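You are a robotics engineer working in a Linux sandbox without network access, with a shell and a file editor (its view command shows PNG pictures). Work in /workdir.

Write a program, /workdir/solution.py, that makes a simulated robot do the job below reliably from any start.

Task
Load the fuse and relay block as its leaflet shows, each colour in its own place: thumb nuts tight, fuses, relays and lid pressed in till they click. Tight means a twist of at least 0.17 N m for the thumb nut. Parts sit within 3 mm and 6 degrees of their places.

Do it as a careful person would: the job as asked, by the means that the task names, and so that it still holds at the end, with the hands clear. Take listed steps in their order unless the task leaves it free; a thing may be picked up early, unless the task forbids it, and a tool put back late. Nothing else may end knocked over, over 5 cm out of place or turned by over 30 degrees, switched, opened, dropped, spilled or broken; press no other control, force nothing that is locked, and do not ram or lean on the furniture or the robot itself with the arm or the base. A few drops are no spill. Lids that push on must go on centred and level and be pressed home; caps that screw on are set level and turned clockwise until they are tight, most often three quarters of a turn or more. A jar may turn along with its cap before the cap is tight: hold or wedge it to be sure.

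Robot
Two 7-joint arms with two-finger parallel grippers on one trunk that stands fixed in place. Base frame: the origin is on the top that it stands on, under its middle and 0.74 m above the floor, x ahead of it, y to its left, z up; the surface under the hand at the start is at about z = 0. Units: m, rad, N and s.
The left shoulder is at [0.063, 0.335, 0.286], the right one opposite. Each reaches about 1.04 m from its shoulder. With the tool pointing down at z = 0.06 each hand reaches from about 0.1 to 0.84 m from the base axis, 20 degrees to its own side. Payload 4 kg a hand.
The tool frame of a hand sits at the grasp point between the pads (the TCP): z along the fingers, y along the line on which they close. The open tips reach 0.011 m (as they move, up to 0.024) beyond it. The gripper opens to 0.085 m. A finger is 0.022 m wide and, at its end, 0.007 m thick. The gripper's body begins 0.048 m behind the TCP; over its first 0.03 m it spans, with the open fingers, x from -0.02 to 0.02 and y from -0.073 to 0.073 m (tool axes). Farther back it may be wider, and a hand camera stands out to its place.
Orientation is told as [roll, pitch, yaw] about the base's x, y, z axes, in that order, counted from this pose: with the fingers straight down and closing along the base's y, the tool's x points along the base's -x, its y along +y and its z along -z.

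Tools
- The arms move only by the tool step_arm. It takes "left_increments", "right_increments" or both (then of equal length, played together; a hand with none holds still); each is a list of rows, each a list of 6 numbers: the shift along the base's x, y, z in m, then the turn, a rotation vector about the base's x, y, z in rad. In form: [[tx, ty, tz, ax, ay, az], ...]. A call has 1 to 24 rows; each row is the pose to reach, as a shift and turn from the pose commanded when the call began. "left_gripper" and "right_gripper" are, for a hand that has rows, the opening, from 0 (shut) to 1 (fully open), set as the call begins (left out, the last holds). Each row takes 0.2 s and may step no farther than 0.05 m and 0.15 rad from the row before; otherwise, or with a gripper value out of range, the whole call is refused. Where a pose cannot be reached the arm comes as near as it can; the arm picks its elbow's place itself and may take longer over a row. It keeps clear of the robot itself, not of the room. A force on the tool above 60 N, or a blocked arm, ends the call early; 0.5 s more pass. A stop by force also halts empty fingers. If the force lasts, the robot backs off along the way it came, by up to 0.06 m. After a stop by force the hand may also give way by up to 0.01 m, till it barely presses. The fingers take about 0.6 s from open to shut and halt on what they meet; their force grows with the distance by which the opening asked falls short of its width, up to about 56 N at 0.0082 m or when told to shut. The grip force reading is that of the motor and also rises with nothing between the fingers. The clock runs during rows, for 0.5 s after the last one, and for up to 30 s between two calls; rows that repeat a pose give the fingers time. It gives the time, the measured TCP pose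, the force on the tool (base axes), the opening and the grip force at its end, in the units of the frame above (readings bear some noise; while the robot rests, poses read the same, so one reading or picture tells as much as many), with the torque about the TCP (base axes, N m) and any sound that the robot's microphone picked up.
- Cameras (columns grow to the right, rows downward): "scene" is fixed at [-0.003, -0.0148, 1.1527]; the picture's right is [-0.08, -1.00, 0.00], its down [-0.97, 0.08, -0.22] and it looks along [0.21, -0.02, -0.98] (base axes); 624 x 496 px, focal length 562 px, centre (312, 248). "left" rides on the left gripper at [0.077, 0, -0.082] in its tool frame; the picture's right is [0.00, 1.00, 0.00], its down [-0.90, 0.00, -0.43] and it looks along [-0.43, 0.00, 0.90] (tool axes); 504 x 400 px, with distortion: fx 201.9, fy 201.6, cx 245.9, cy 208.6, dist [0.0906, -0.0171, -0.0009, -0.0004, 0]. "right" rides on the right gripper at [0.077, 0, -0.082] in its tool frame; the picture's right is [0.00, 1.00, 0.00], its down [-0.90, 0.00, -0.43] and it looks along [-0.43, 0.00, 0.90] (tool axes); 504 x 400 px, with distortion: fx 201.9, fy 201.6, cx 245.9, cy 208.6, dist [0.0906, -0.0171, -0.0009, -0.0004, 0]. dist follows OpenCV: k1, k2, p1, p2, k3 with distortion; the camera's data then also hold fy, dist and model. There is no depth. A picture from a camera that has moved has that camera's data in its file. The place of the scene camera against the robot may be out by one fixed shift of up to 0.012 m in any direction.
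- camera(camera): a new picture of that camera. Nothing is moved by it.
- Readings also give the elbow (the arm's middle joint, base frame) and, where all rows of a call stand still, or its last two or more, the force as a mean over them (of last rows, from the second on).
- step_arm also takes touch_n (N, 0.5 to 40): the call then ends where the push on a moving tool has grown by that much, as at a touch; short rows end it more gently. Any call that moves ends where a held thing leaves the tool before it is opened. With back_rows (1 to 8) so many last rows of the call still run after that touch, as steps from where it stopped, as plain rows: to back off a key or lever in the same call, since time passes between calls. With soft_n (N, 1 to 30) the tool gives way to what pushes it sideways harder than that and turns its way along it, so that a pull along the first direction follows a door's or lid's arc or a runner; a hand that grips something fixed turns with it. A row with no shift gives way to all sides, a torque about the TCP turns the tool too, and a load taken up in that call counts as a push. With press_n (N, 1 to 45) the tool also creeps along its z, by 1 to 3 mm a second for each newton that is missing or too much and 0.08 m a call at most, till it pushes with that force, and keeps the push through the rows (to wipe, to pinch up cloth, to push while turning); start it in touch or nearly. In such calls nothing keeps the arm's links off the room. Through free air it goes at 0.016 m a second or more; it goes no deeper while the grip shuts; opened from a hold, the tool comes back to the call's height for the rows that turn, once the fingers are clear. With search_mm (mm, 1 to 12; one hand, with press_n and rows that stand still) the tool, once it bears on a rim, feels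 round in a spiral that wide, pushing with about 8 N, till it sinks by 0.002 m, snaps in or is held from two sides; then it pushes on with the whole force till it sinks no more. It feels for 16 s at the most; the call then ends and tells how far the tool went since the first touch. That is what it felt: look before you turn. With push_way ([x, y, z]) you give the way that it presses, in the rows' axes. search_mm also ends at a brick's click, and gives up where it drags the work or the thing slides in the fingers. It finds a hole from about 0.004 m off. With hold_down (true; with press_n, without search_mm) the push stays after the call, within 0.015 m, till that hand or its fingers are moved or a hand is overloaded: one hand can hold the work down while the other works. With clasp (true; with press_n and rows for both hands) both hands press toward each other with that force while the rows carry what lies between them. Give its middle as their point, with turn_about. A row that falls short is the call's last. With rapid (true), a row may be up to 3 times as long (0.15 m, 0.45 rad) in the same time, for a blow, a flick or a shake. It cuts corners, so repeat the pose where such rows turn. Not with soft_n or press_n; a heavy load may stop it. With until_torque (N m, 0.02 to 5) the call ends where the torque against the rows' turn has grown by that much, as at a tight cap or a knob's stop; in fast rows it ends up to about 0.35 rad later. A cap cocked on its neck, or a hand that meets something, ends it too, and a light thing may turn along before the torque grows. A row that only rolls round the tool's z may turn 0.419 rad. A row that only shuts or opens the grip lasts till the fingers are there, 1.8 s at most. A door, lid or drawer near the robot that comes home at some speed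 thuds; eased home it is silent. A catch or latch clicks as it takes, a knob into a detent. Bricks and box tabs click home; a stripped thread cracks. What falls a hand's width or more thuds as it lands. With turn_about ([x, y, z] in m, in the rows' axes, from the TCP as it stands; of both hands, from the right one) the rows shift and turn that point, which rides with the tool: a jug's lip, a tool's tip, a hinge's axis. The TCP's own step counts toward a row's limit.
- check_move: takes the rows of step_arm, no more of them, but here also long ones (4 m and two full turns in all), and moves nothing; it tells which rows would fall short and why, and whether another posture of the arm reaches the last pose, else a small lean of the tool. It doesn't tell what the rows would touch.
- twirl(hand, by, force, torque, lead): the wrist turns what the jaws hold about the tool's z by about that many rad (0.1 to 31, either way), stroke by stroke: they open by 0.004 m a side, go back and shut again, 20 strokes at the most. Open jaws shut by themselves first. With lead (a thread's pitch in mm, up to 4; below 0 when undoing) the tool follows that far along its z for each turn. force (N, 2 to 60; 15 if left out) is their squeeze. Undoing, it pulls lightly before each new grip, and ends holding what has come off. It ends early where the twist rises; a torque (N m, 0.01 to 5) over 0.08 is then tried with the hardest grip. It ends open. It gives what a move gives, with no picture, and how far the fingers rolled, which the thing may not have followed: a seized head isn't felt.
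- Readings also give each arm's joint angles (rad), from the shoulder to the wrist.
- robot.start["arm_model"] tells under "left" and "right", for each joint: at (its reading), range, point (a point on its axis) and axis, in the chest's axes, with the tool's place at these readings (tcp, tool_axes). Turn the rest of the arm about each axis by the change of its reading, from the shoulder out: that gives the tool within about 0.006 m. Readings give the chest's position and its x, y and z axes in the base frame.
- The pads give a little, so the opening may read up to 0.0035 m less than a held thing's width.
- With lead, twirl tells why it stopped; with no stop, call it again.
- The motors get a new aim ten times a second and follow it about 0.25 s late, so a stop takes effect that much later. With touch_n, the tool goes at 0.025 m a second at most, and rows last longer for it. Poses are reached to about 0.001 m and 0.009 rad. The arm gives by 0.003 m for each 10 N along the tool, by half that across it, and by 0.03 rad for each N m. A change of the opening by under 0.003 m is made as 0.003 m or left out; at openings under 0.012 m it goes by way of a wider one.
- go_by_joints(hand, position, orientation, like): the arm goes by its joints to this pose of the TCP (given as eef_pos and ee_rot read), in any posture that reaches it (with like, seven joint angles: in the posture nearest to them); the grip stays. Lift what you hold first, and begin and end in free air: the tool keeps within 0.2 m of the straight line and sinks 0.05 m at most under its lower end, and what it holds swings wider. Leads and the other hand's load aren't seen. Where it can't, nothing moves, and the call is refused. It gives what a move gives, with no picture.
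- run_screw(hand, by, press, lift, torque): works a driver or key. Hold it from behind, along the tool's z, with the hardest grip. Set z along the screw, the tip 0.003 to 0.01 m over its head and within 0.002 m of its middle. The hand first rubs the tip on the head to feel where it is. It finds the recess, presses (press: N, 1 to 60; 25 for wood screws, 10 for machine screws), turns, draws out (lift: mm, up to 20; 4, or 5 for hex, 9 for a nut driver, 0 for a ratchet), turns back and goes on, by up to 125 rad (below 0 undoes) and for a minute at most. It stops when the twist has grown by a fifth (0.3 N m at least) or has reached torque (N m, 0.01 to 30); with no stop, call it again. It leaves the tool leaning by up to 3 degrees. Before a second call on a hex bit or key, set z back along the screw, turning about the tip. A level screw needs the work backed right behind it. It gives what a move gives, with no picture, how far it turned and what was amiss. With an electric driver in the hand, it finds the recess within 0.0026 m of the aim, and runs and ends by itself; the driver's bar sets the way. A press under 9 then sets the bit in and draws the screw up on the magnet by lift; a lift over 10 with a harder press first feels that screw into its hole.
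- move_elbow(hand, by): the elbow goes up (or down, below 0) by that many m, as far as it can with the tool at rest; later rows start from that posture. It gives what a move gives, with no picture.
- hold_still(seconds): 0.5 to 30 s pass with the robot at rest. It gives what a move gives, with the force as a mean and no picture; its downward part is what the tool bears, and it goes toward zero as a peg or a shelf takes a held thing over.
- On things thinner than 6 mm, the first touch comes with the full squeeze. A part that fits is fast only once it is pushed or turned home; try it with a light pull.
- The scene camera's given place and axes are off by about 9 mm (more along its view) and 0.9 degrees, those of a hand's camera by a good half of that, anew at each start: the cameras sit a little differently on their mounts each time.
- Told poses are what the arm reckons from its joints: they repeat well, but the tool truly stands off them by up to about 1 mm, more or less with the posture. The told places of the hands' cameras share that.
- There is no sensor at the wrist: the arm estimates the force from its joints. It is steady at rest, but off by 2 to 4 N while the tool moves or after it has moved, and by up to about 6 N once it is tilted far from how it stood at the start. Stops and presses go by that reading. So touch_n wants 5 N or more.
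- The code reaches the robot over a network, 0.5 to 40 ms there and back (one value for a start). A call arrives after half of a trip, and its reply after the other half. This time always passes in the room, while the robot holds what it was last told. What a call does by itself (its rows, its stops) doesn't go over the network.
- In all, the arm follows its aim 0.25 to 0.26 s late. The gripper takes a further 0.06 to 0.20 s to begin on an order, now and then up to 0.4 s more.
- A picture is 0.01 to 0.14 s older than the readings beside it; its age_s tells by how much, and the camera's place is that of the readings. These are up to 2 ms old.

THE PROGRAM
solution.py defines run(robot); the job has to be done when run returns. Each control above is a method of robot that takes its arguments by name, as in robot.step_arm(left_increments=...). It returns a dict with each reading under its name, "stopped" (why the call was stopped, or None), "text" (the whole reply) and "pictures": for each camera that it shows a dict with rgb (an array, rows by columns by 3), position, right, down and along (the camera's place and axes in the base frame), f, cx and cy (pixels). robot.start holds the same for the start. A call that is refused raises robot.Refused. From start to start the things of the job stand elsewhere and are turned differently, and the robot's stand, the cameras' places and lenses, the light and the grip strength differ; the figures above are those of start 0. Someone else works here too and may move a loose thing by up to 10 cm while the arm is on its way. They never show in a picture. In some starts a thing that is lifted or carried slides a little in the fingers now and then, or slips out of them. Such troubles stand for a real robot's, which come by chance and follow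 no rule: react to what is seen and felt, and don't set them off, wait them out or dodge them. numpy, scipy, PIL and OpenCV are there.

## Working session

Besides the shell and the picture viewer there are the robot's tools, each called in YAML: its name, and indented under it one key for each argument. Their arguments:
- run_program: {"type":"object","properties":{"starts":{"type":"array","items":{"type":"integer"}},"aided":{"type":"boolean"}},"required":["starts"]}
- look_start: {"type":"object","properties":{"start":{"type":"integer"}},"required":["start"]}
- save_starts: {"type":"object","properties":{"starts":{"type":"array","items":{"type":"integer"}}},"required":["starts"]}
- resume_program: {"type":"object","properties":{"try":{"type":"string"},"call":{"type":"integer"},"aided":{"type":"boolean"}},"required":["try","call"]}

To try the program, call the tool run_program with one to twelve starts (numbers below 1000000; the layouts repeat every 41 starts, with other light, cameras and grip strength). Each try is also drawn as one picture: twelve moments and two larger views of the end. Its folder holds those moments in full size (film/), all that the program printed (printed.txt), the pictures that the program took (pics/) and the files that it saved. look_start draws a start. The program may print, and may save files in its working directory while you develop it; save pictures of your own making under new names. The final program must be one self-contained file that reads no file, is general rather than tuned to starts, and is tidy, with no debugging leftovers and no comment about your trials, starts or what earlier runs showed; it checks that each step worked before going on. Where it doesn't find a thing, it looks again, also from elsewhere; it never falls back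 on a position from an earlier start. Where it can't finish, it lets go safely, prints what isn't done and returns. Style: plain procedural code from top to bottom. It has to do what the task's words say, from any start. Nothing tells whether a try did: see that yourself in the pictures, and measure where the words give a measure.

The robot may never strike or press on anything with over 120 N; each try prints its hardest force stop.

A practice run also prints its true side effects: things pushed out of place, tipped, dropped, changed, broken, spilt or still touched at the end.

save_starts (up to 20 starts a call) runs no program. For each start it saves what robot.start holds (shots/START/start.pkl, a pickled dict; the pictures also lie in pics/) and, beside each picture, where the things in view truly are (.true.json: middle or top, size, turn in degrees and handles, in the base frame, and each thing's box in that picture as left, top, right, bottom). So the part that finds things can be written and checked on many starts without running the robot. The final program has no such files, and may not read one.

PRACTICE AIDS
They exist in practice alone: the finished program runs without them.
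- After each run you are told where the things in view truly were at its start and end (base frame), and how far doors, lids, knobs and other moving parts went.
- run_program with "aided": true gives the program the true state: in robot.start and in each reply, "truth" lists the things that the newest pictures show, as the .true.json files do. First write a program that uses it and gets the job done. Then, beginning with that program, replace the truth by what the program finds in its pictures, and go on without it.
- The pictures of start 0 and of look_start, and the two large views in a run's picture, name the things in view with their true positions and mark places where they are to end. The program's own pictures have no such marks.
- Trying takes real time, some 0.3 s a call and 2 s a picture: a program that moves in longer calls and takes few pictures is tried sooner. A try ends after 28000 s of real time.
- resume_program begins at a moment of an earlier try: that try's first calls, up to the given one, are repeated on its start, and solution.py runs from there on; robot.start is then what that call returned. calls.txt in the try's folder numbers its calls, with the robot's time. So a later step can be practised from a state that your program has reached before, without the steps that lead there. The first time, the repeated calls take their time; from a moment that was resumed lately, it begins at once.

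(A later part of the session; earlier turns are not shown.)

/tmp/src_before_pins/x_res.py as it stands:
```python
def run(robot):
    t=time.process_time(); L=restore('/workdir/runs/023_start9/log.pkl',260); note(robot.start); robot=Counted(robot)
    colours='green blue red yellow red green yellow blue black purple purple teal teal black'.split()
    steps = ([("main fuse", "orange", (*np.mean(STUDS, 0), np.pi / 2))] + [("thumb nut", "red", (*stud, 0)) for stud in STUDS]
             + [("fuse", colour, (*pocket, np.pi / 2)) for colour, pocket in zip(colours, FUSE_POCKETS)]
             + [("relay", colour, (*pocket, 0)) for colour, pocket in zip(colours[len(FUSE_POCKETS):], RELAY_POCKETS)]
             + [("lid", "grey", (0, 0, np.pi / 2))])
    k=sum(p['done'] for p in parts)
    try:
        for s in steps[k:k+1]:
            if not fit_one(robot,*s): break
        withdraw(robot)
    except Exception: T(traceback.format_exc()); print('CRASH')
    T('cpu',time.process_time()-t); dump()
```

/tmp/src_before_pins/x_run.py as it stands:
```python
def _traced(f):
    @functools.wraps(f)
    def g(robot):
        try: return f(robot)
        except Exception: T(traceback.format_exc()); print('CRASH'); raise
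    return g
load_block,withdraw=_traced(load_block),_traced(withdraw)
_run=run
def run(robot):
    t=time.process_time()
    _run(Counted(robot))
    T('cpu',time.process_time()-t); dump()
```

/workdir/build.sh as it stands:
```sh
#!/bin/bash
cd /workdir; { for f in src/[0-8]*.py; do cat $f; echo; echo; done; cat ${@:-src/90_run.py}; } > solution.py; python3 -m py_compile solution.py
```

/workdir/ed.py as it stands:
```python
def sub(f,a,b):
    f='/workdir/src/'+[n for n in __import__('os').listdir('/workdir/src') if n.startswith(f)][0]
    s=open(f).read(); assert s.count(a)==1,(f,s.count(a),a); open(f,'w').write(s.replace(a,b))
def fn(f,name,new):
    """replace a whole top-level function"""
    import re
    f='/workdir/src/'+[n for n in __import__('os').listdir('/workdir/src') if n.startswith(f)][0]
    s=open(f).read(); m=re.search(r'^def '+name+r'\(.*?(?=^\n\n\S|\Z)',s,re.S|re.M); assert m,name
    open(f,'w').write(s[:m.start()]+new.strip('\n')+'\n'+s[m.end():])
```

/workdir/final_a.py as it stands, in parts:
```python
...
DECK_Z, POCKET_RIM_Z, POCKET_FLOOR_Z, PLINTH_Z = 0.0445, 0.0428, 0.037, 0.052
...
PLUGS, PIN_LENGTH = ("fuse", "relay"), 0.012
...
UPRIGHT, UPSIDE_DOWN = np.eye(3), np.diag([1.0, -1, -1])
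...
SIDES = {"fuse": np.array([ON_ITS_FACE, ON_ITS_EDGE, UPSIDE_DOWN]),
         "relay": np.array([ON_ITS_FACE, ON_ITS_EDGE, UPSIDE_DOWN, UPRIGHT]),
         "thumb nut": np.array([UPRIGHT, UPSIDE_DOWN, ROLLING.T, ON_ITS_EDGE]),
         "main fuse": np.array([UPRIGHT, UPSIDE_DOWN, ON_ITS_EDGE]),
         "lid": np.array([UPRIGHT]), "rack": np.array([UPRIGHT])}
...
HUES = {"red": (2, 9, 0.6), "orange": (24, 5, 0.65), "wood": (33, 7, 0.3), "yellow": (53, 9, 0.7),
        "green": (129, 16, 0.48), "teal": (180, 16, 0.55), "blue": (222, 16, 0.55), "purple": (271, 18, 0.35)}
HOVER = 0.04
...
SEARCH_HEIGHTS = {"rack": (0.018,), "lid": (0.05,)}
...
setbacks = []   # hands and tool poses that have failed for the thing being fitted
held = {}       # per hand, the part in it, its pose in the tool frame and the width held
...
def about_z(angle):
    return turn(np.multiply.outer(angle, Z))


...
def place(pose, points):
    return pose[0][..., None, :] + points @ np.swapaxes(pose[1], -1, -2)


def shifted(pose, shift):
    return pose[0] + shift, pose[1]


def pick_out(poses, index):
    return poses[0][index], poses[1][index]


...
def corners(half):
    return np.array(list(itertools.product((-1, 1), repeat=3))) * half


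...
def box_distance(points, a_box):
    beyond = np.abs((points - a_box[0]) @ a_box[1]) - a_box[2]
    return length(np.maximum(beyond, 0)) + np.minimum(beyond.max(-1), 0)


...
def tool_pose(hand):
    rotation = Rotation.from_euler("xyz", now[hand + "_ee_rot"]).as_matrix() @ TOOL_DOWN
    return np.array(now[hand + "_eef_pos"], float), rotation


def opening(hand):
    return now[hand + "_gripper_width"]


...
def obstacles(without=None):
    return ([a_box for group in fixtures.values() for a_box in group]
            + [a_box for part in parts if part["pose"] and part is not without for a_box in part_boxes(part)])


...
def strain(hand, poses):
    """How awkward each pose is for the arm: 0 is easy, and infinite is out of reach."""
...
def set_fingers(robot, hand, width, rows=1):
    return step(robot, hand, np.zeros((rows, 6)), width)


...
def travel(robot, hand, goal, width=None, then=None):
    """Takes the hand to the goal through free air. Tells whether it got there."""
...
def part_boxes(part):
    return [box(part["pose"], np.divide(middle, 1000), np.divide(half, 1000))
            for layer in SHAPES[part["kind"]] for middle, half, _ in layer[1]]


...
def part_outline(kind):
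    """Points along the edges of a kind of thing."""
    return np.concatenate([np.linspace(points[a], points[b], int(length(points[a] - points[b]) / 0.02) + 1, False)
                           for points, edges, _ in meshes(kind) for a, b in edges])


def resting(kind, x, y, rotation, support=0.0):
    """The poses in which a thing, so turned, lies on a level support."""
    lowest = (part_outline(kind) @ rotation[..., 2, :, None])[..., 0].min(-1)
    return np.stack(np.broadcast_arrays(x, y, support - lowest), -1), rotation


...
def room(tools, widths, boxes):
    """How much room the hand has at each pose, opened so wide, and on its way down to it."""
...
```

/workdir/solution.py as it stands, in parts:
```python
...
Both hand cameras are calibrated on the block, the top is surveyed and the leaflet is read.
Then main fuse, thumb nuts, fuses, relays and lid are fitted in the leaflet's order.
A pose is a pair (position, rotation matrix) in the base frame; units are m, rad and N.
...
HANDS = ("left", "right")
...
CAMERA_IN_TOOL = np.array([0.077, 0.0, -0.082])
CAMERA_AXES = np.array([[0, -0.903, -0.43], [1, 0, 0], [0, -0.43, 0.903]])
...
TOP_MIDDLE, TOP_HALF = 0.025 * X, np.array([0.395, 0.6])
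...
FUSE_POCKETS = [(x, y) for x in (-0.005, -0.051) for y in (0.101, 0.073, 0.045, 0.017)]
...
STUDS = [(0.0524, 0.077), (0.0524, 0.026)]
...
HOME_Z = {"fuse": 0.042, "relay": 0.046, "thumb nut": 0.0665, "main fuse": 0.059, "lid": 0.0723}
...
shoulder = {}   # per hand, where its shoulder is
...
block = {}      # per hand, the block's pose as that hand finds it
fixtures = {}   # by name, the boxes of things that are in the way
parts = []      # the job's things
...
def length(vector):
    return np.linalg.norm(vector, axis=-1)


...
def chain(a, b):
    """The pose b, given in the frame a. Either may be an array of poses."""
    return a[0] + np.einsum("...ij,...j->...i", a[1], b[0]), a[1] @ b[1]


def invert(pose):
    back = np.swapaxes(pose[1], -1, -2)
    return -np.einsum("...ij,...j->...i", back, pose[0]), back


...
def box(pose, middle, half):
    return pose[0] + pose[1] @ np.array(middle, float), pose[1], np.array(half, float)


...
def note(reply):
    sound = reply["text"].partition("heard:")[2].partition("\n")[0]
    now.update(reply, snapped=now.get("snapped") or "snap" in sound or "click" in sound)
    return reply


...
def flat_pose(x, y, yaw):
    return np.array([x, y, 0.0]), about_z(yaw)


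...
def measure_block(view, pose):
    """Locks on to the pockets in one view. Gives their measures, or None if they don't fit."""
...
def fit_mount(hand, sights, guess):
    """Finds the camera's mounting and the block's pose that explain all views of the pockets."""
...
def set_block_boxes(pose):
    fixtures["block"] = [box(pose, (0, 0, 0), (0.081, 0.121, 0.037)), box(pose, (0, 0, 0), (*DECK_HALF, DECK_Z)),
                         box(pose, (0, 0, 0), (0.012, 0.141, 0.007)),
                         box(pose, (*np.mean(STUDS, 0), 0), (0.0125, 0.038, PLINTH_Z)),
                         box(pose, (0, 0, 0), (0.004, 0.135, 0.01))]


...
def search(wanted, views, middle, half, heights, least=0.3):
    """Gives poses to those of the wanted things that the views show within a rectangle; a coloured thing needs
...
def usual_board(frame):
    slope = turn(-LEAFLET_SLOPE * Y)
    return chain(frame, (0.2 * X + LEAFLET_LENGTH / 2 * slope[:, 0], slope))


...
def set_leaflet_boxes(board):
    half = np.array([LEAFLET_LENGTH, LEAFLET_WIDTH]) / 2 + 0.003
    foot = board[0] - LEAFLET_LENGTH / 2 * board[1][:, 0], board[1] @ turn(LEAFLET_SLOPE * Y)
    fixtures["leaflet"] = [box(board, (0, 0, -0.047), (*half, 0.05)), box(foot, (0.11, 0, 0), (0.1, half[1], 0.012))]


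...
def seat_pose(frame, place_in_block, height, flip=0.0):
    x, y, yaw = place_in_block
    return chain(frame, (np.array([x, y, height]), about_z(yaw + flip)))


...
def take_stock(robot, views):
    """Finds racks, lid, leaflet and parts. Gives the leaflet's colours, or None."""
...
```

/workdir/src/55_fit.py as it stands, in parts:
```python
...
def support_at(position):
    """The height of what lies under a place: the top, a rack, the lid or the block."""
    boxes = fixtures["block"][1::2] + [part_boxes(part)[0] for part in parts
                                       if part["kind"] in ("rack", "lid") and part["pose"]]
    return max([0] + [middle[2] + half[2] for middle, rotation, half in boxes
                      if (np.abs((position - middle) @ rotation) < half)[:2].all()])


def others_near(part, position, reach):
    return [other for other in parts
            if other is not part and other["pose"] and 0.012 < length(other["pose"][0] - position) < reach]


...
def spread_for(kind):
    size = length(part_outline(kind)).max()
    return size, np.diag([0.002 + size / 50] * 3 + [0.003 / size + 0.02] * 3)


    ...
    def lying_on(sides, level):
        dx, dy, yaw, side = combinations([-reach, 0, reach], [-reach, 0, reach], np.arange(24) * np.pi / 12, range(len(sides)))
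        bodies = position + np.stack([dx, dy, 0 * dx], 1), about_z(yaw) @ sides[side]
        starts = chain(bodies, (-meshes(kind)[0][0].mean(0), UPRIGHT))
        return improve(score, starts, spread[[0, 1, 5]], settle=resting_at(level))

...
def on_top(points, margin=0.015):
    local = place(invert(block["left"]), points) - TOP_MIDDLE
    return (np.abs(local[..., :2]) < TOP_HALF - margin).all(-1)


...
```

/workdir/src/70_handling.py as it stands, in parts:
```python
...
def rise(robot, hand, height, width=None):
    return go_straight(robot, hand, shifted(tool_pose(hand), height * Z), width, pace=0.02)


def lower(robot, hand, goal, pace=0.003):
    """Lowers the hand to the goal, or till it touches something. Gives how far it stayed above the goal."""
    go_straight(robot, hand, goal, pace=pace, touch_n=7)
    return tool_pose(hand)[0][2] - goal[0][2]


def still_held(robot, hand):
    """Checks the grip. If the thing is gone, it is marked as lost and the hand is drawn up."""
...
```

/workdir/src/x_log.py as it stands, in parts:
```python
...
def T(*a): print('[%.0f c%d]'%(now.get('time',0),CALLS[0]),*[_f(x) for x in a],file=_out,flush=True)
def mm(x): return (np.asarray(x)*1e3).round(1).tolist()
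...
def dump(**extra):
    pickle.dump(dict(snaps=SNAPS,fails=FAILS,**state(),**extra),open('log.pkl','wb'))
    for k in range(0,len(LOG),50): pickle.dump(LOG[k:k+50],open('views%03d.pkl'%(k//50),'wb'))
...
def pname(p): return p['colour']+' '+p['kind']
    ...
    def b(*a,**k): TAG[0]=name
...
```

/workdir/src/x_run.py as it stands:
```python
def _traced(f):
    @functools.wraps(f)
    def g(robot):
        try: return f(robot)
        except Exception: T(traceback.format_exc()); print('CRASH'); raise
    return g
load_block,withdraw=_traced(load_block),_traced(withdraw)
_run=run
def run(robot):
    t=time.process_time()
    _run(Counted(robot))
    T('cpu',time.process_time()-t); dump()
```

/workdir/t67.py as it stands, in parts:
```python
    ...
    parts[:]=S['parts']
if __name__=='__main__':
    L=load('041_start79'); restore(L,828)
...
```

View /workdir/v/f1017.png

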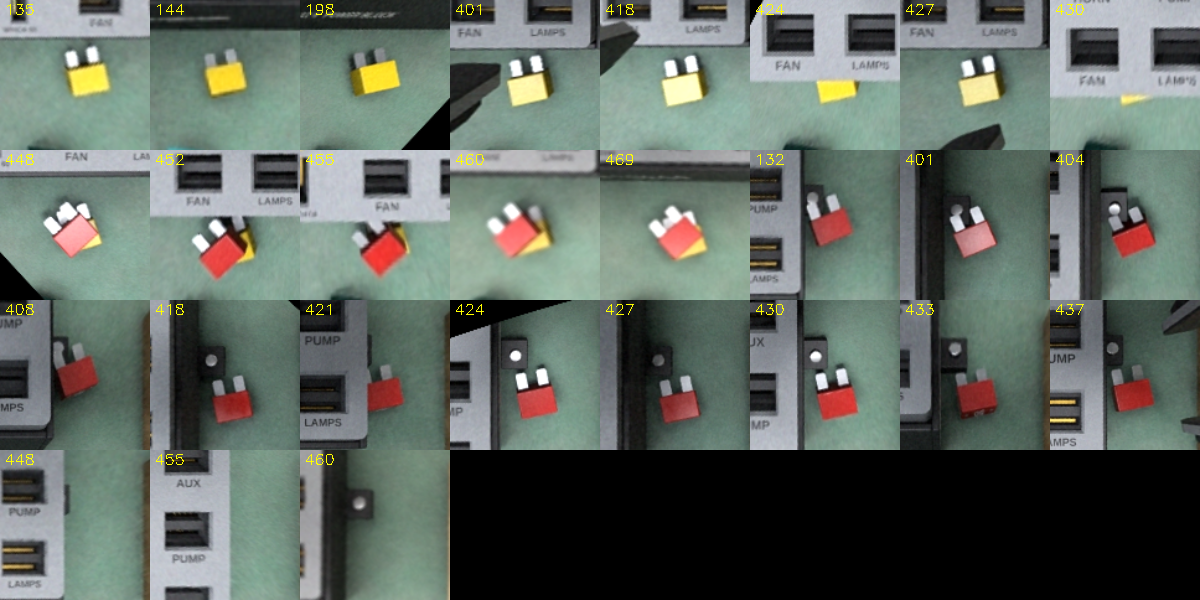

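```bash
cd /workdir && cat > offl.py <<'E'
import glob,json,re,pickle,os,numpy as np,cv2
import solution as S
from solution import *
def load(d,lo,hi):
    out=[]
    for f in sorted(glob.glob('runs/%s/pics/*.json'%d),key=lambda f:int(re.search(r'pics/(\d+)_',f).group(1))):
        k=int(re.search(r'pics/(\d+)_',f).group(1))
        if 'scene' in f or not lo<=k<=hi: continue
        j=json.load(open(f)); l,_,r=np.linalg.svd(np.array([j['right'],j['down'],j['along']]).T)
        told=(np.array(j['position']),l@r)
        out.append(dict(k=k,name='left' if 'left' in f else 'right',rgb=cv2.imread(f[:-5]+'.png')[...,::-1].copy(),told=told,focal=np.array([j['f'],j['fy']]),centre=np.array([j['cx'],j['cy']]),dist=np.array(j['dist']),
                 tool=chain(told,invert((CAMERA_IN_TOOL,CAMERA_AXES))),opening=.085))
    return out
def setup(d,layout,cx,cy):
    st=pickle.load(open('shots/%d/start.pkl'%layout,'rb')); note(st)
    for hand in HANDS:
        p=st['arm_model'][hand]['point']; shoulder[hand]=np.array([*p[0][:2],p[1][2]])+st['chest position']
    c='sets/%s.pkl'%d
    if os.path.exists(c):
        for k,v in pickle.load(open(c,'rb')).items(): getattr(S,k).update(v) if k!='parts' else parts.extend(v)
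        return
    guess=flat_pose(cx,cy,0); set_block_boxes(guess); set_leaflet_boxes(usual_board(guess)); V=load(d,3,200)
    for hand in HANDS:
        fit_mount(hand,[(v,m) for v in [v for v in V if v['name']==hand][:8] for m in [measure_block(v,guess)] if m],guess)
    set_block_boxes(block['left']); fixtures["wall"] = [box(guess, TOP_MIDDLE + (TOP_HALF[0] + 0.1) * X, (0.1, 1, 1))]
    V=[v for v in V if v['k']<160]
    S.survey=lambda *a: []; S.read_leaflet=lambda *a: None
    take_stock(None,V)
    pickle.dump({k:getattr(S,k) for k in('mount','white','block','fixtures','parts')},open(c,'wb'))
def desc(p): return None if p is None else '%s up%s'%((p[0]*1e3).round(1),p[1][2].round(2))
E
cat > t80.py <<'E'
from offl import *
d='049_start1017'; setup(d,33,.325,.06)
for p in parts:
    if p['pose'] and p['kind'] in('fuse','main fuse','thumb nut') and not any(length(p['pose'][0][:2]-q)<.01 for q in np.array([(.308,-.086),(.45,.09),(.438,.001),(.206,.011)])):
        if p['kind']=='fuse': p.update(done=True,pose=seat_pose(block['left'],(*FUSE_POCKETS[['green','blue','red','yellow'].index(p['colour'])],np.pi/2),.042))
        else: p.update(done=True,pose=seat_pose(block['left'],(*STUDS[0],np.pi/2),HOME_Z[p['kind']]))
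red=[p for p in parts if p['colour']=='red' and p['kind']=='fuse' and not p['done']][0]
yel=[p for p in parts if p['colour']=='yellow' and not p['done']][0]; print('yellow',desc(yel['pose']))
red.update(pose=None,dropped=True)
_f=S.fit_thing
def ft(part,views,pos,*a):
    r=_f(part,views,pos,*a); print('   fit',part['kind'],(pos*1e3).round(),desc(r[0]),'%.5f %.2f'%r[1:]); return r
S.fit_thing=ft
if __name__=='__main__':
  for lo,hi in((448,455),(460,507)):
    red['pose']=None; V=load(d,lo,hi); search([red],V,np.array([.22,0,.015]),(.17,.17),(0.009, 0.02, 0.03, 0.054)); print(len(V),'->',desc(red['pose']))
E
python3 t80.py
```

```text
yellow [205.7  10.2   4.5] up[1. 0. 0.]
   fit fuse [193.  15.   9.] [198.   19.3  10.4] up[ 0.94  0.33 -0.08] 0.00071 0.68
   fit fuse [205.  15.  30.] [198.8  19.7  11.5] up[0.87 0.47 0.17] 0.00057 0.65
   fit fuse [391. 150.  54.] [378.9 139.5  61.5] up[ 0.  0. -1.] 0.00003 0.04
   fit fuse [379.  93.  54.] [378.6  92.3  73.9] up[ 0.09  0.82 -0.56] 0.00042 0.52
   fit fuse [205.  24.  54.] [197.9  18.7  12.2] up[ 0.93  0.26 -0.25] 0.00043 0.70
   fit fuse [304. 108.  54.] [318.7  98.7  49. ] up[1. 0. 0.] -0.00023 -0.25
   fit fuse [175.  18.   9.] [198.1  19.3  10.5] up[ 0.94  0.33 -0.08] 0.00071 0.68
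   fit fuse [190.  27.  30.] [198.1  19.2  10.4] up[ 0.94  0.32 -0.09] 0.00058 0.68
   fit fuse [223.  12.  30.] [198.7  12.3  12.5] up[0.79 0.48 0.37] 0.00044 0.65
   fit fuse [187.  33.   9.] [198.   19.3  10.4] up[ 0.94  0.33 -0.09] 0.00071 0.67
   fit thumb nut [190.  15.   9.] [201.1  13.   15.5] up[ 0.   -0.95 -0.31] 0.00060 0.61
   fit thumb nut [205.  18.  30.] [201.5  14.2  15.5] up[ 0.   -0.95 -0.31] 0.00048 0.61
   fit thumb nut [391. 147.  54.] [374.2 156.8  56.7] up[0. 1. 0.] 0.00001 0.01
   fit thumb nut [391.  93.  54.] [376.3  92.   57. ] up[0. 0. 1.] 0.00077 0.73
   fit thumb nut [205.  24.  54.] [200.3  15.6  12.5] up[0. 0. 1.] 0.00035 0.58
   fit thumb nut [232.   0.  54.] [195.4  10.   13.3] up[-0.62  0.56  0.55] 0.00038 0.61
3 -> [378.6  92.3  73.9] up[ 0.09  0.82 -0.56]
   fit fuse [196.  18.   9.] [200.3  22.1  13. ] up[ 0.92 -0.3  -0.27] 0.00064 0.73
   fit fuse [196.  15.  30.] [200.3  23.2   4.5] up[1. 0. 0.] 0.00050 0.66
   fit fuse [349. 144.  54.] [362.  148.3  49. ] up[1. 0. 0.] -0.00023 -0.21
   fit fuse [193.  18.  54.] [200.3  23.3   4.5] up[1. 0. 0.] 0.00042 0.75
   fit fuse [367.  90.  54.] [378.2  81.3  70.4] up[-0.25  0.84  0.48] 0.00047 0.37
   fit fuse [193.  33.  30.] [200.6  23.1   4.5] up[1. 0. 0.] 0.00050 0.67
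   fit fuse [199.   0.  20.] [200.4  22.6   9.8] up[ 0.93 -0.32  0.2 ] 0.00061 0.74
   fit fuse [178.  21.  20.] [200.3  23.2   4.5] up[1. 0. 0.] 0.00054 0.67
   fit fuse [193.  36.   9.] [200.2  22.3  10.7] up[0.9  0.43 0.1 ] 0.00054 0.60
   fit thumb nut [196.  18.   9.] [194.7  14.2  12.5] up[0. 0. 1.] 0.00052 0.62
   fit thumb nut [196.  15.  30.] [194.6  13.9  12.5] up[0. 0. 1.] 0.00045 0.62
   fit thumb nut [355. 144.  54.] [378.3 110.   56.3] up[0.19 0.95 0.25] 0.00018 0.23
   fit thumb nut [190.  15.  54.] [191.6  10.   15.5] up[ 0.   -0.95 -0.31] 0.00036 0.75
   fit thumb nut [361.  87.  54.] [373.9  90.8  57. ] up[0. 0. 1.] 0.00067 0.56
   fit thumb nut [379. 159.  54.] [374.5 112.7  58.9] up[ 0.   -0.63  0.78] 0.00023 0.30
15 -> [378.2  81.3  70.4] up[-0.25  0.84  0.48]
```

```bash
cd /workdir; cat src/x_drop.py src/x_res.py res.sh t66.py ds.py | cut -c1-260; ls sets | head -30
```

```text
_carry=carry; DROPPED=set(); DR=[None]
def carry(robot,hand,goal,height):
    part=held[hand]['part']
    if DR[0] is None: DR[0]=np.random.default_rng(int(abs(np.sum(robot.start['pictures']['scene']['rgb']))))
    D=DR[0]
    if id(part) in DROPPED or part['kind']=='lid': return _carry(robot,hand,goal,height)
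    DROPPED.add(id(part)); start=tool_pose(hand); keep=list(setbacks)
    for _ in range(60):
        p=start[0]+(goal[0]-start[0])*D.uniform(.05,.95)+D.normal(0,.02,3); p[2]=D.uniform(.08,.17)
        Rm=turn(D.normal(0,.4,3)*[1,1,0])@start[1]; way=unit((goal[0]-start[0])*[1,1,0])*D.uniform(.005,.03)
        both=(np.array([p,p+3*way]),np.array([Rm,Rm]))
        if strain(hand,both).max()<1 and clearance(hand,both,carried_balls(hand,.055),obstacles()).min()>.02 and on_top(p,.12):
            if travel(robot,hand,(p,Rm)):
                step(robot,hand,np.outer([1,2,3],[*way,0,0,0]),opening(hand)+.02); set_fingers(robot,hand,0)
                T('  !TESTDROP',pname(part),mm(p))
            break
    setbacks[:]=keep
    return still_held(robot,hand) and _carry(robot,hand,goal,height)
_fit_one=fit_one
def fit_one(*a): _fit_one(*a); return True
def run(robot):
    t=time.process_time(); L=restore('/workdir/runs/041_start141/log.pkl',444); note(robot.start); robot=Counted(robot)
    colours='green blue red yellow red green yellow blue black purple purple teal teal black'.split()
    steps = ([("main fuse", "orange", (*np.mean(STUDS, 0), np.pi / 2))] + [("thumb nut", "red", (*stud, 0)) for stud in STUDS]
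             + [("fuse", colour, (*pocket, np.pi / 2)) for colour, pocket in zip(colours, FUSE_POCKETS)]
             + [("relay", colour, (*pocket, 0)) for colour, pocket in zip(colours[len(FUSE_POCKETS):], RELAY_POCKETS)]
             + [("lid", "grey", (0, 0, np.pi / 2))])
    k=sum(p['done'] for p in parts)
    try:
        for s in steps[k:k+12]:
            if not fit_one(robot,*s): break
        withdraw(robot)
    except Exception: T(traceback.format_exc()); print('CRASH')
    T('cpu',time.process_time()-t); dump()
#!/bin/bash
# res.sh RUNDIR CALL NSTEPS : debug build that resumes at a logged fit_one and does NSTEPS steps
cat > src/x_res.py <<F
def run(robot):
    t=time.process_time(); L=restore('/workdir/$1/log.pkl',$2); note(robot.start); robot=Counted(robot)
    colours='green blue red yellow red green yellow blue black purple purple teal teal black'.split()
    steps = ([("main fuse", "orange", (*np.mean(STUDS, 0), np.pi / 2))] + [("thumb nut", "red", (*stud, 0)) for stud in STUDS]
             + [("fuse", colour, (*pocket, np.pi / 2)) for colour, pocket in zip(colours, FUSE_POCKETS)]
             + [("relay", colour, (*pocket, 0)) for colour, pocket in zip(colours[len(FUSE_POCKETS):], RELAY_POCKETS)]
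             + [("lid", "grey", (0, 0, np.pi / 2))])
    k=sum(p['done'] for p in parts)
    try:
        for s in steps[k:k+$3]:
            if not fit_one(robot,*s): break
        withdraw(robot)
    except Exception: T(traceback.format_exc()); print('CRASH')
    T('cpu',time.process_time()-t); dump()
F
./build.sh src/90_run.py src/x_log.py src/x_res.py
from ds import *
import collections
C=collections.Counter(); t0=time.time()
for kind in ('relay','fuse','thumb-nut','main-fuse'):
 for s,part,vs in cases(kind):
    if s['run']=='040_start88' and s['colour']=='teal' and s['true'][0]>.6: continue
    for other in []:
        if not other['done'] and other['kind'] not in SEARCH_HEIGHTS:
            k=other['pose']; find_again(other,vs); C['nb']+=1
            if other['pose'] is not k: print('   moved',s['run'],s['t'],other['colour'],other['kind'],(k[0]*1e3).round(),((other['pose'][0]-k[0])*1e3).round())
    pose,r,f=fit_thing(part,vs,part_boxes(part)[0][0]); e=(s['true']-pose[0])*1e3; tb=np.degrees(np.arccos(np.clip(pose[1][2,2],-1,1)))
    ok=abs(e[2])<2.4 and abs(tb-s['tilt'])<15 and length(e[:2])<4.5; C[kind,bool(ok)]+=1
    if not ok or f<.35: print(s['run'],s['t'],s['colour'],kind,(s['true']*1e3).round(),s['tilt'],'err',e.round(),round(tb),round(f,2))
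print(C,time.time()-t0)
from off import *
def cases(kind):
  for f in sorted(glob.glob('/workdir/sets/%s_*'%kind)):
    for s in pickle.load(open(f,'rb')):
        for k,x in s['env'].items(): globals()[k].clear(); globals()[k].update(x)
        vs=[dict(v,rgb=cv2.imdecode(v['rgb'],1)) for v in s['views']]; parts[:]=vs[-1]['state']['parts']
        c=[q for q in parts if q['pose'] and q['kind']==s['kind'] and q['colour']==s['colour'] and not q['done']]
        if not c: continue
        part=min(c,key=lambda q:length(q['pose'][0]-s['true'])); part['dropped']=True
        yield s,part,vs
def hyps(part,views,position,**kw):
    kind=part['kind']; size,spread=spread_for(kind); support=support_at(position)
    position=np.r_[position[:2],max(position[2],support+.009)]
    score=scorer(part,views,(position,np.eye(3)),1.5*size+.026,neighbours(part,position),support,**kw)
    out=[]
    for side in SIDES[kind]:
        dx,dy,yaw=combinations([-.004,0,.004],[-.004,0,.004],np.arange(24)*np.pi/12)
        out.append(improve(score,(position+np.stack([dx,dy,0*dx],1),about_z(yaw)@side),spread[[0,1,5]],settle=lambda q:resting(kind,q[0][:,0],q[0][:,1],q[1],support)))
    return out
049_start1017.pkl
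fuse_039_00.pkl
fuse_040_00.pkl
fuse_040_01.pkl
fuse_040_02.pkl
fuse_040_03.pkl
main-fuse_039_00.pkl
main-fuse_040_00.pkl
relay_039_00.pkl
relay_040_00.pkl
relay_040_01.pkl
relay_040_02.pkl
thumb-nut_039_00.pkl
thumb-nut_040_00.pkl
```

```bash
cd /workdir && python3 t66.py > v/t66_before.txt 2>&1 & cd /workdir && sleep 20 && python3 - <<'E'
from ed import sub
sub('55','''def others_near(part, position, reach):
    return [other for other in parts
            if other is not part and other["pose"] and 0.012 < length(other["pose"][0] - position) < reach]
''','''def others_near(part, position, reach, beyond=0.012):
    return [other for other in parts
            if other is not part and other["pose"] and beyond < length(other["pose"][0] - position) < reach]


def tops_under(part, position):
    """The heights of the small things on which a thing at this place could lie."""
    bodies = [part_boxes(other)[0] for other in others_near(part, position, 0.09, 0) if other["kind"] not in SEARCH_HEIGHTS]
    return {round(place(body, corners(body[2]))[:, 2].max(), 3) for body in bodies
            if box_distance(np.r_[position[:2], body[0][2]], body) < 0.01}
''')
sub('55','''    clearly better on another side, standing in a slot or leaning on a neighbour."""''','''    clearly better on another side, standing in a slot, or leaning or lying on a neighbour."""''')
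sub('55','''        if support and kind in PLUGS:
            fits.append((1.0, lying_on(UPRIGHT[None], support - PIN_LENGTH)))
''','''        if part.get("dropped"):
            fits += [(0.92, lying_on(SIDES[kind], level)) for level in tops_under(part, position)]
        if support and kind in PLUGS:
            fits.append((1.0, lying_on(UPRIGHT[None], support - PIN_LENGTH)))
''')
sub('55','''    the least fill given. Where two kinds share a colour, a patch of it goes to the kind that fits it better."""''','''    the least fill given. Where two kinds share a colour, a patch of it goes to the kind that fits it better.
    Only a thing that has fallen, and is plain to see, may lie where one of another colour does."""''')
sub('55','''    taken = [part["pose"][0] for part in parts if part["pose"]]
    for pose, _, fill, kind, colour in sorted(found, key=lambda entry: -entry[1]):
        if (fill > (least if colour in HUES else 0.3) and on_top(pose[0], spread_for(kind)[0] / 3)
                and all(length(pose[0] - other) > 0.017 for other in taken)):
            taken.append(pose[0])
''','''    taken = [(part["pose"][0], part["colour"]) for part in parts if part["pose"]]
    for pose, _, fill, kind, colour in sorted(found, key=lambda entry: -entry[1]):
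        may_overlap = fill > 0.45 and any(part["dropped"] for part in wanted)
        if (fill > (least if colour in HUES else 0.3) and on_top(pose[0], spread_for(kind)[0] / 3)
                and all(length(pose[0] - at) > 0.017 or (may_overlap and other != colour) for at, other in taken)):
            taken.append((pose[0], colour))
''')
sub('70','''    return support_at(position) >= DECK_Z or np.abs(rotation[2]).max() < 0.97
''','''    support, lowest = support_at(position), place(part["pose"], part_outline(part["kind"]))[:, 2].min()
    return support >= DECK_Z or lowest > support + 0.004 or np.abs(rotation[2]).max() < 0.97
''')
sub('70','''others_near(part, part["pose"][0], 0.08 * part["dropped"]):''','''others_near(part, part["pose"][0], 0.08 * part["dropped"], 0):''')
E
cat off.py | head -20; sed -i "s/else: p.update(done=True,pose=seat_pose(block\['left'\],(\*STUDS\[0\],np.pi\/2),HOME_Z\[p\['kind'\]\]))/else: p.update(done=True,pose=seat_pose(block['left'],(*(np.mean(STUDS,0) if p['kind']=='main fuse' else STUDS[sum(q['done'] and q['kind']=='thumb nut' for q in parts)]),np.pi\/2),HOME_Z[p['kind']]))/" t80.py; wait; cat v/t66_before.txt; ./build.sh; python3 t80.py | grep -v "thumb"; python3 t66.py
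```

```text
import glob,pickle,sys,os,time,numpy as np,cv2
np.set_printoptions(precision=2,suppress=True,linewidth=170)
for f in sorted(glob.glob('/workdir/src/[0-8]*.py')): exec(compile(open(f).read(),f,'exec'),globals())
def load(run):
    d=sorted(glob.glob(f'/workdir/runs/{run}*'))[0] if not os.path.isdir(run) else run
    L=pickle.load(open(d+'/log.pkl','rb'))
    if 'views' not in L: L['views']=sum([pickle.load(open(f,'rb')) for f in sorted(glob.glob(d+'/views*.pkl'))],[])
    for v in L['views']:
        if v['rgb'].ndim<3: v['rgb']=np.ascontiguousarray(cv2.imdecode(v['rgb'],1)[...,::-1])
    for k in ('mount','white','block','shoulder','fixtures','now'): globals()[k].clear(); globals()[k].update(L[k])
    return L
def show(ims,out='/workdir/v/a.png',cols=4,scale=1.,labels=None,rot=False):
    o=[]
    for k,im in enumerate(ims):
        im=np.ascontiguousarray((im[::-1,::-1] if rot else im)[...,::-1]) if im.ndim==3 else cv2.cvtColor(np.clip(im,0,255).astype(np.uint8),cv2.COLOR_GRAY2BGR)
        if scale!=1: im=cv2.resize(im,None,fx=scale,fy=scale,interpolation=cv2.INTER_CUBIC if scale>1 else cv2.INTER_AREA)
        cv2.putText(im,str(labels[k] if labels else k),(3,12),0,0.42,(0,255,255),1); o.append(im)
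    h=max(i.shape[0] for i in o);w=max(i.shape[1] for i in o); cols=min(cols,len(o))
    M=np.zeros(((len(o)+cols-1)//cols*h,cols*w,3),np.uint8)
    for k,i in enumerate(o): M[k//cols*h:k//cols*h+i.shape[0],k%cols*w:k%cols*w+i.shape[1]]=i
039_start79 2183 teal relay [226. 166.  54.] 98 err [-1. -2. -4.] 90 0.6
039_start79 2228 teal relay [226. 167.  53.] 98 err [ 0. -1. -5.] 90 0.7
039_start79 3229 teal relay [226. 164.  56.] 106 err [ 1. -3. -3.] 90 0.63
040_start88 2756 purple relay [ 453. -185.   20.] 127 err [-2. -0.  9.] 90 0.62
040_start97 3016 teal relay [ 471. -230.   27.] 90 err [1. 0. 7.] 116 0.87
039_start74 1088 red fuse [339. -37.  49.] 90 err [-8. -9.  0.] 90 0.69
039_start74 1214 red fuse [274. 161.  43.] 1 err [  0.  -0. -11.] 180 0.69
040_start82 1537 yellow fuse [ 335. -139.   49.] 90 err [12. -4.  0.] 90 0.71
040_start82 2006 yellow fuse [ 293. -232.    7.] 99 err [-0. -1.  2.] 90 0.73
040_start83 2348 yellow fuse [467. 236.  55.] 90 err [11.  8. -2.] 90 0.77
040_start88 1306 blue fuse [285. -22.  49.] 90 err [-9.  9.  0.] 90 0.73
040_start88 1540 red fuse [ 421. -173.    8.] 103 err [ 0. -1.  4.] 90 0.78
040_start91 1920 red fuse [274. 261.  43.] 1 err [ -1.  -0. -11.] 180 0.66
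040_start97 1467 red fuse [362.  64.  49.] 90 err [ 4. 12.  0.] 90 0.69
040_start88 468 red thumb-nut [447. 249.  11.] 71 err [ 3.  1. -4.] 108 0.68
040_start91 786 red thumb-nut [282. 375.  12.] 90 err [-1.  1. -3.] 108 0.67
Counter({('fuse', True): 99, ('relay', True): 59, ('thumb-nut', True): 18, ('fuse', False): 9, ('main-fuse', True): 8, ('relay', False): 5, ('thumb-nut', False): 2}) 82.65492701530457
yellow [205.7  10.2   4.5] up[1. 0. 0.]
   fit fuse [193.  15.   9.] [199.8  19.8  13.5] up[1. 0. 0.] 0.00075 0.71
   fit fuse [205.  15.  30.] [199.6  19.8  13.5] up[1. 0. 0.] 0.00061 0.71
   fit fuse [391. 150.  54.] [381.3 134.8  59. ] up[0. 1. 0.] 0.00001 0.01
   fit fuse [205.  24.  54.] [198.   18.7  12.1] up[ 0.94  0.24 -0.26] 0.00043 0.71
   fit fuse [304. 108.  54.] [318.7  98.8  49. ] up[1. 0. 0.] -0.00023 -0.25
   fit fuse [175.  18.   9.] [197.4  18.6  12. ] up[ 0.94  0.22 -0.27] 0.00070 0.70
   fit fuse [190.  27.  30.] [199.6  19.8  13.5] up[1. 0. 0.] 0.00061 0.71
   fit fuse [223.  12.  30.] [198.1  18.4  12.7] up[ 0.92  0.26 -0.28] 0.00056 0.70
   fit fuse [187.  33.   9.] [197.9  19.2  10.7] up[ 0.95  0.3  -0.12] 0.00071 0.68
3 -> [199.8  19.8  13.5] up[1. 0. 0.]
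   fit fuse [196.  18.   9.] [200.5  22.1  13.5] up[1. 0. 0.] 0.00066 0.71
   fit fuse [196.  15.  30.] [200.1  22.   13.5] up[1. 0. 0.] 0.00057 0.72
   fit fuse [349. 144.  54.] [358.9 149.6  49. ] up[1. 0. 0.] -0.00026 -0.24
   fit fuse [193.  18.  54.] [200.4  22.1  13.5] up[1. 0. 0.] 0.00047 0.76
   fit fuse [193.  33.  30.] [200.5  23.1   4.5] up[1. 0. 0.] 0.00050 0.67
   fit fuse [199.   0.  20.] [200.3  23.3   4.5] up[1. 0. 0.] 0.00054 0.66
   fit fuse [178.  21.  20.] [200.3  23.2   4.5] up[1. 0. 0.] 0.00054 0.67
   fit fuse [193.  36.   9.] [200.4  21.9  13.4] up[ 0.9   0.19 -0.39] 0.00053 0.61
15 -> [200.5  22.1  13.5] up[1. 0. 0.]
039_start79 2183 teal relay [226. 166.  54.] 98 err [-1. -2. -4.] 90 0.6
039_start79 2228 teal relay [226. 167.  53.] 98 err [ 0. -1. -5.] 90 0.7
039_start79 3229 teal relay [226. 164.  56.] 106 err [ 1. -3. -3.] 90 0.63
040_start88 2756 purple relay [ 453. -185.   20.] 127 err [-2. -0.  9.] 90 0.62
040_start97 3016 teal relay [ 471. -230.   27.] 90 err [1. 0. 7.] 116 0.87
039_start74 1088 red fuse [339. -37.  49.] 90 err [-8. -9.  0.] 90 0.69
039_start74 1214 red fuse [274. 161.  43.] 1 err [  0.  -0. -11.] 180 0.69
040_start82 1537 yellow fuse [ 335. -139.   49.] 90 err [12. -4.  0.] 90 0.71
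040_start82 2006 yellow fuse [ 293. -232.    7.] 99 err [-0. -1.  2.] 90 0.73
040_start83 2348 yellow fuse [467. 236.  55.] 90 err [11.  8. -2.] 90 0.77
040_start88 1306 blue fuse [285. -22.  49.] 90 err [-9.  9.  0.] 90 0.73
040_start88 1540 red fuse [ 421. -173.    8.] 103 err [ 0. -1.  4.] 90 0.78
040_start91 1920 red fuse [274. 261.  43.] 1 err [ -1.  -0. -11.] 180 0.66
040_start97 1467 red fuse [362.  64.  49.] 90 err [ 4. 12.  0.] 90 0.69
040_start88 468 red thumb-nut [447. 249.  11.] 71 err [ 3.  1. -4.] 108 0.68
040_start91 786 red thumb-nut [282. 375.  12.] 90 err [-1.  1. -3.] 108 0.67
Counter({('fuse', True): 99, ('relay', True): 59, ('thumb-nut', True): 18, ('fuse', False): 9, ('main-fuse', True): 8, ('relay', False): 5, ('thumb-nut', False): 2}) 85.88122892379761
```

```bash
cd /workdir && cat > src/x_stack.py <<'E'
_carry=carry; DROPPED=set(); DR=[None]
def carry(robot,hand,goal,height):
    part=held[hand]['part']
    if DR[0] is None: DR[0]=np.random.default_rng(int(abs(np.sum(robot.start['pictures']['scene']['rgb']))))
    D=DR[0]
    if id(part) in DROPPED or part['kind']=='lid': return _carry(robot,hand,goal,height)
    DROPPED.add(id(part)); keep=list(setbacks)
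    if D.random()<.3: return _carry(robot,hand,goal,height)
    lay=chain(tool_pose(hand),held[hand]['pose'])[1]; seated=D.random()<.3
    others=[o for o in parts if o is not part and o['pose'] and o['kind'] not in SEARCH_HEIGHTS]
    others=[o for o in others if o['done']==seated] or others
    for _ in range(300):
        o=others[D.integers(len(others))]; b=part_boxes(o)[0]; top=place(b,corners(b[2]))[:,2].max()
        p=b[0][:2]+D.normal(0,.004,2)+(np.array([0,.014]) if o['done'] and o['kind']=='fuse' else 0)
        pose=resting(part['kind'],p[0],p[1],about_z(D.uniform(0,6.3))@lay,top+D.uniform(.003,.008))
        off=(part_boxes(dict(part,pose=pose))[0][0]-pose[0])*[1,1,0]; pose=shifted(pose,-off)
        tool=chain(pose,invert(held[hand]['pose'])); one=pick_out(tool,None)
        if strain(hand,one)[0]<1.2 and room(one,held[hand]['width']+.012,obstacles())[0]>.001 and min(box_distance(place(pose,part_outline(part['kind'])),q).min() for q in obstacles())>.002:
            if travel(robot,hand,shifted(tool,HOVER*Z),None,tool):
                lower(robot,hand,tool); set_fingers(robot,hand,opening(hand)+.012); rise(robot,hand,.06); set_fingers(robot,hand,0)
                T('  !TESTDROP',pname(part),'on',pname(o),'seated' if o['done'] else 'loose',mm(pose[0]))
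            break
    setbacks[:]=keep
    return still_held(robot,hand) and _carry(robot,hand,goal,height)
_fit_one=fit_one
def fit_one(*a): _fit_one(*a); return True
E
./build.sh src/90_run.py src/x_log.py src/x_stack.py src/x_run.py
```

```text
(no output)
```

run_program:
  starts: [300,305,310,320]
  aided: true

```text
start 300: the program ran to its end; ended at 3696 s after 2094 calls; force stops 0; side effects: none; picture: runs/050_start300/film.png
truly, at the start (base frame, m): main fuse middle [0.467, 0.218, 0.007], turned 164.0 degrees; maxi fuse middle [0.187, 0.113, 0.005], turned -63.0 degrees; maxi fuse middle [0.389, -0.278, 0.005], turned -11.0 degrees; maxi fuse middle [0.424, -0.011, 0.005], turned -165.0 degrees; maxi fuse middle [0.489, 0.139, 0.005], turned 71.0 degrees; maxi fuse middle [0.183, 0.048, 0.005], turned -67.0 degrees; maxi fuse middle [0.19, -0.069, 0.005], turned 34.0 degrees; maxi fuse middle [0.181, 0.25, 0.005], turned 8.0 degrees; maxi fuse middle [0.459, -0.343, 0.005], turned 14.0 degrees; plug-in relay middle [0.128, -0.031, 0.011], turned -87.0 degrees; plug-in relay middle [0.087, -0.112, 0.011], turned 52.0 degrees; plug-in relay middle [0.445, 0.068, 0.011], turned 76.0 degrees; plug-in relay middle [0.627, -0.108, 0.011], turned 114.0 degrees; plug-in relay middle [0.335, -0.332, 0.011], turned 119.0 degrees; plug-in relay middle [0.168, -0.249, 0.011], turned -155.0 degrees; thumb nut middle [0.247, 0.453, 0.013], turned -106.0 degrees
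truly, at the end (base frame, m): main fuse middle [0.377, 0.212, 0.059], turned -90.0 degrees; maxi fuse middle [0.274, 0.261, 0.042], turned -90.0 degrees; maxi fuse middle [0.274, 0.233, 0.042], turned -90.0 degrees; maxi fuse middle [0.32, 0.177, 0.042], turned -90.0 degrees; maxi fuse middle [0.32, 0.233, 0.041], turned -90.0 degrees; maxi fuse middle [0.32, 0.261, 0.042], turned -90.0 degrees; maxi fuse middle [0.274, 0.177, 0.041], turned -90.0 degrees; maxi fuse middle [0.32, 0.205, 0.041], turned -90.0 degrees; maxi fuse middle [0.274, 0.205, 0.042], turned -90.0 degrees; plug-in relay middle [0.276, 0.12, 0.046], turned -90.0 degrees; plug-in relay middle [0.276, 0.07, 0.046], turned -90.0 degrees; plug-in relay middle [0.325, 0.12, 0.046], turned -90.0 degrees; plug-in relay middle [0.325, 0.07, 0.046], turned -90.0 degrees; plug-in relay middle [0.374, 0.12, 0.046], turned -90.0 degrees; plug-in relay middle [0.374, 0.071, 0.046], turned 90.0 degrees; thumb nut middle [0.516, 0.215, 0.012], turned 6.0 degrees
The block is loaded and its lid is on.

start 305: the program ran to its end; ended at 4299 s after 2366 calls; force stops 0; side effects: none; picture: runs/050_start305/film.png
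truly, at the start (base frame, m): main fuse middle [0.395, 0.239, 0.007], turned -2.0 degrees; maxi fuse middle [0.306, -0.454, 0.005], turned -19.0 degrees; maxi fuse middle [0.305, -0.132, 0.006], turned -165.0 degrees; maxi fuse middle [0.493, -0.167, 0.005], turned -170.0 degrees; maxi fuse middle [0.463, -0.005, 0.005], turned -28.0 degrees; maxi fuse middle [0.547, -0.35, 0.005], turned 155.0 degrees; maxi fuse middle [0.196, -0.003, 0.005], turned 118.0 degrees; maxi fuse middle [0.441, -0.119, 0.005], turned 95.0 degrees; maxi fuse middle [0.193, -0.387, 0.005], turned -65.0 degrees; plug-in relay middle [0.467, 0.074, 0.011], turned -29.0 degrees; plug-in relay middle [0.463, -0.072, 0.011], turned 62.0 degrees; plug-in relay middle [0.356, -0.135, 0.013], turned -108.0 degrees; plug-in relay middle [0.093, -0.234, 0.011], turned -48.0 degrees; plug-in relay middle [0.616, -0.286, 0.011], turned -161.0 degrees; plug-in relay middle [0.435, -0.173, 0.011], turned -33.0 degrees; thumb nut middle [0.187, 0.376, 0.013], turned -110.0 degrees
truly, at the end (base frame, m): main fuse middle [0.377, 0.06, 0.059], turned 90.0 degrees; maxi fuse middle [0.274, 0.111, 0.042], turned -90.0 degrees; maxi fuse middle [0.274, 0.083, 0.042], turned -90.0 degrees; maxi fuse middle [0.274, 0.055, 0.042], turned -90.0 degrees; maxi fuse middle [0.32, 0.083, 0.042], turned 90.0 degrees; maxi fuse middle [0.32, 0.111, 0.042], turned -90.0 degrees; maxi fuse middle [0.274, 0.027, 0.042], turned -90.0 degrees; maxi fuse middle [0.32, 0.055, 0.042], turned -90.0 degrees; maxi fuse middle [0.32, 0.027, 0.041], turned 90.0 degrees; plug-in relay middle [0.325, -0.08, 0.047], turned -90.0 degrees; plug-in relay middle [0.276, -0.08, 0.046], turned -90.0 degrees; plug-in relay middle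 [0.325, -0.03, 0.046], turned -90.0 degrees; plug-in relay middle [0.276, -0.03, 0.046], turned -90.0 degrees; plug-in relay middle [0.374, -0.03, 0.046], turned -90.0 degrees; plug-in relay middle [0.374, -0.079, 0.046], turned -90.0 degrees; thumb nut middle [0.377, 0.036, 0.066], turned 145.0 degrees
The block is loaded and its lid is on.

start 310: the program ran to its end; ended at 12706 s after 8006 calls; force stops 0; side effects: none; picture: runs/050_start310/film.png
truly, at the start (base frame, m): main fuse middle [0.166, 0.315, 0.007], turned -137.0 degrees; maxi fuse middle [0.132, -0.244, 0.005], turned 109.0 degrees; maxi fuse middle [0.194, -0.188, 0.005], turned -152.0 degrees; maxi fuse middle [0.563, -0.313, 0.005], turned -18.0 degrees; maxi fuse middle [0.453, -0.383, 0.005], turned 76.0 degrees; maxi fuse middle [0.349, -0.405, 0.005], turned 122.0 degrees; maxi fuse middle [0.404, -0.107, 0.005], turned -169.0 degrees; maxi fuse middle [0.483, 0.074, 0.005], turned -166.0 degrees; maxi fuse middle [0.122, -0.014, 0.005], turned 128.0 degrees; plug-in relay middle [0.467, 0.003, 0.011], turned -147.0 degrees; plug-in relay middle [0.475, -0.11, 0.011], turned 129.0 degrees; plug-in relay middle [0.153, -0.119, 0.011], turned -32.0 degrees; plug-in relay middle [0.322, -0.107, 0.011], turned -15.0 degrees; plug-in relay middle [0.601, -0.202, 0.011], turned 87.0 degrees; plug-in relay middle [0.542, -0.222, 0.011], turned 40.0 degrees; thumb nut middle [0.212, 0.187, 0.013], turned -103.0 degrees
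truly, at the end (base frame, m): main fuse middle [0.377, 0.11, 0.059], turned 90.0 degrees; maxi fuse middle [0.32, 0.105, 0.042], turned -90.0 degrees; maxi fuse middle [0.274, 0.133, 0.042], turned -90.0 degrees; maxi fuse middle [0.274, 0.105, 0.042], turned -90.0 degrees; maxi fuse middle [0.274, 0.077, 0.041], turned -90.0 degrees; maxi fuse middle [0.32, 0.161, 0.042], turned -90.0 degrees; maxi fuse middle [0.32, 0.133, 0.042], turned -90.0 degrees; maxi fuse middle [0.371, 0.15, 0.084], turned -149.0 degrees; maxi fuse middle [0.32, 0.077, 0.042], turned -90.0 degrees; plug-in relay middle [0.276, 0.02, 0.046], turned -90.0 degrees; plug-in relay middle [0.374, 0.02, 0.046], turned -90.0 degrees; plug-in relay middle [0.325, 0.02, 0.046], turned -90.0 degrees; plug-in relay middle [0.325, -0.03, 0.046], turned 90.0 degrees; plug-in relay middle [0.276, -0.03, 0.046], turned -90.0 degrees; plug-in relay middle [0.374, -0.03, 0.046], turned 90.0 degrees; thumb nut middle [0.377, 0.136, 0.066], turned 79.0 degrees
The block is loaded and its lid is on.

start 320: the program ran to its end; ended at 6086 s after 3513 calls; force stops 0; side effects: none; picture: runs/050_start320/film.png
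truly, at the start (base frame, m): main fuse middle [0.236, 0.366, 0.007], turned 10.0 degrees; maxi fuse middle [0.308, -0.087, 0.007], turned -158.0 degrees; maxi fuse middle [0.397, -0.389, 0.005], turned 136.0 degrees; maxi fuse middle [0.613, -0.341, 0.005], turned 63.0 degrees; maxi fuse middle [0.451, 0.09, 0.005], turned -140.0 degrees; maxi fuse middle [0.438, 0.001, 0.005], turned 142.0 degrees; maxi fuse middle [0.049, -0.124, 0.005], turned 170.0 degrees; maxi fuse middle [0.52, -0.408, 0.005], turned 147.0 degrees; maxi fuse middle [0.206, 0.011, 0.005], turned 12.0 degrees; plug-in relay middle [0.125, 0.039, 0.011], turned 171.0 degrees; plug-in relay middle [0.595, -0.216, 0.011], turned -42.0 degrees; plug-in relay middle [0.072, -0.197, 0.011], turned 69.0 degrees; plug-in relay middle [0.2, -0.095, 0.011], turned 120.0 degrees; plug-in relay middle [0.449, -0.096, 0.011], turned 111.0 degrees; thumb nut middle [0.16, 0.231, 0.013], turned 89.0 degrees; thumb nut middle [0.219, 0.159, 0.013], turned -31.0 degrees
truly, at the end (base frame, m): main fuse middle [0.376, 0.112, 0.059], turned -90.0 degrees; maxi fuse middle [0.32, 0.105, 0.042], turned -90.0 degrees; maxi fuse middle [0.274, 0.133, 0.042], turned -90.0 degrees; maxi fuse middle [0.32, 0.077, 0.042], turned 90.0 degrees; maxi fuse middle [0.274, 0.077, 0.042], turned -90.0 degrees; maxi fuse middle [0.32, 0.161, 0.042], turned -90.0 degrees; maxi fuse middle [0.32, 0.133, 0.044], turned -90.0 degrees; maxi fuse middle [0.274, 0.161, 0.042], turned 90.0 degrees; maxi fuse middle [0.274, 0.105, 0.042], turned -90.0 degrees; plug-in relay middle [0.276, 0.02, 0.046], turned -90.0 degrees; plug-in relay middle [0.374, 0.02, 0.046], turned -90.0 degrees; plug-in relay middle [0.325, 0.02,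 0.047], turned -90.0 degrees; plug-in relay middle [0.325, -0.03, 0.046], turned -90.0 degrees; plug-in relay middle [0.276, -0.03, 0.046], turned -90.0 degrees; plug-in relay middle [0.374, -0.03, 0.046], turned -90.0 degrees; thumb nut middle [0.377, 0.086, 0.066], turned -178.0 degrees
The block is loaded and its lid is on.
```

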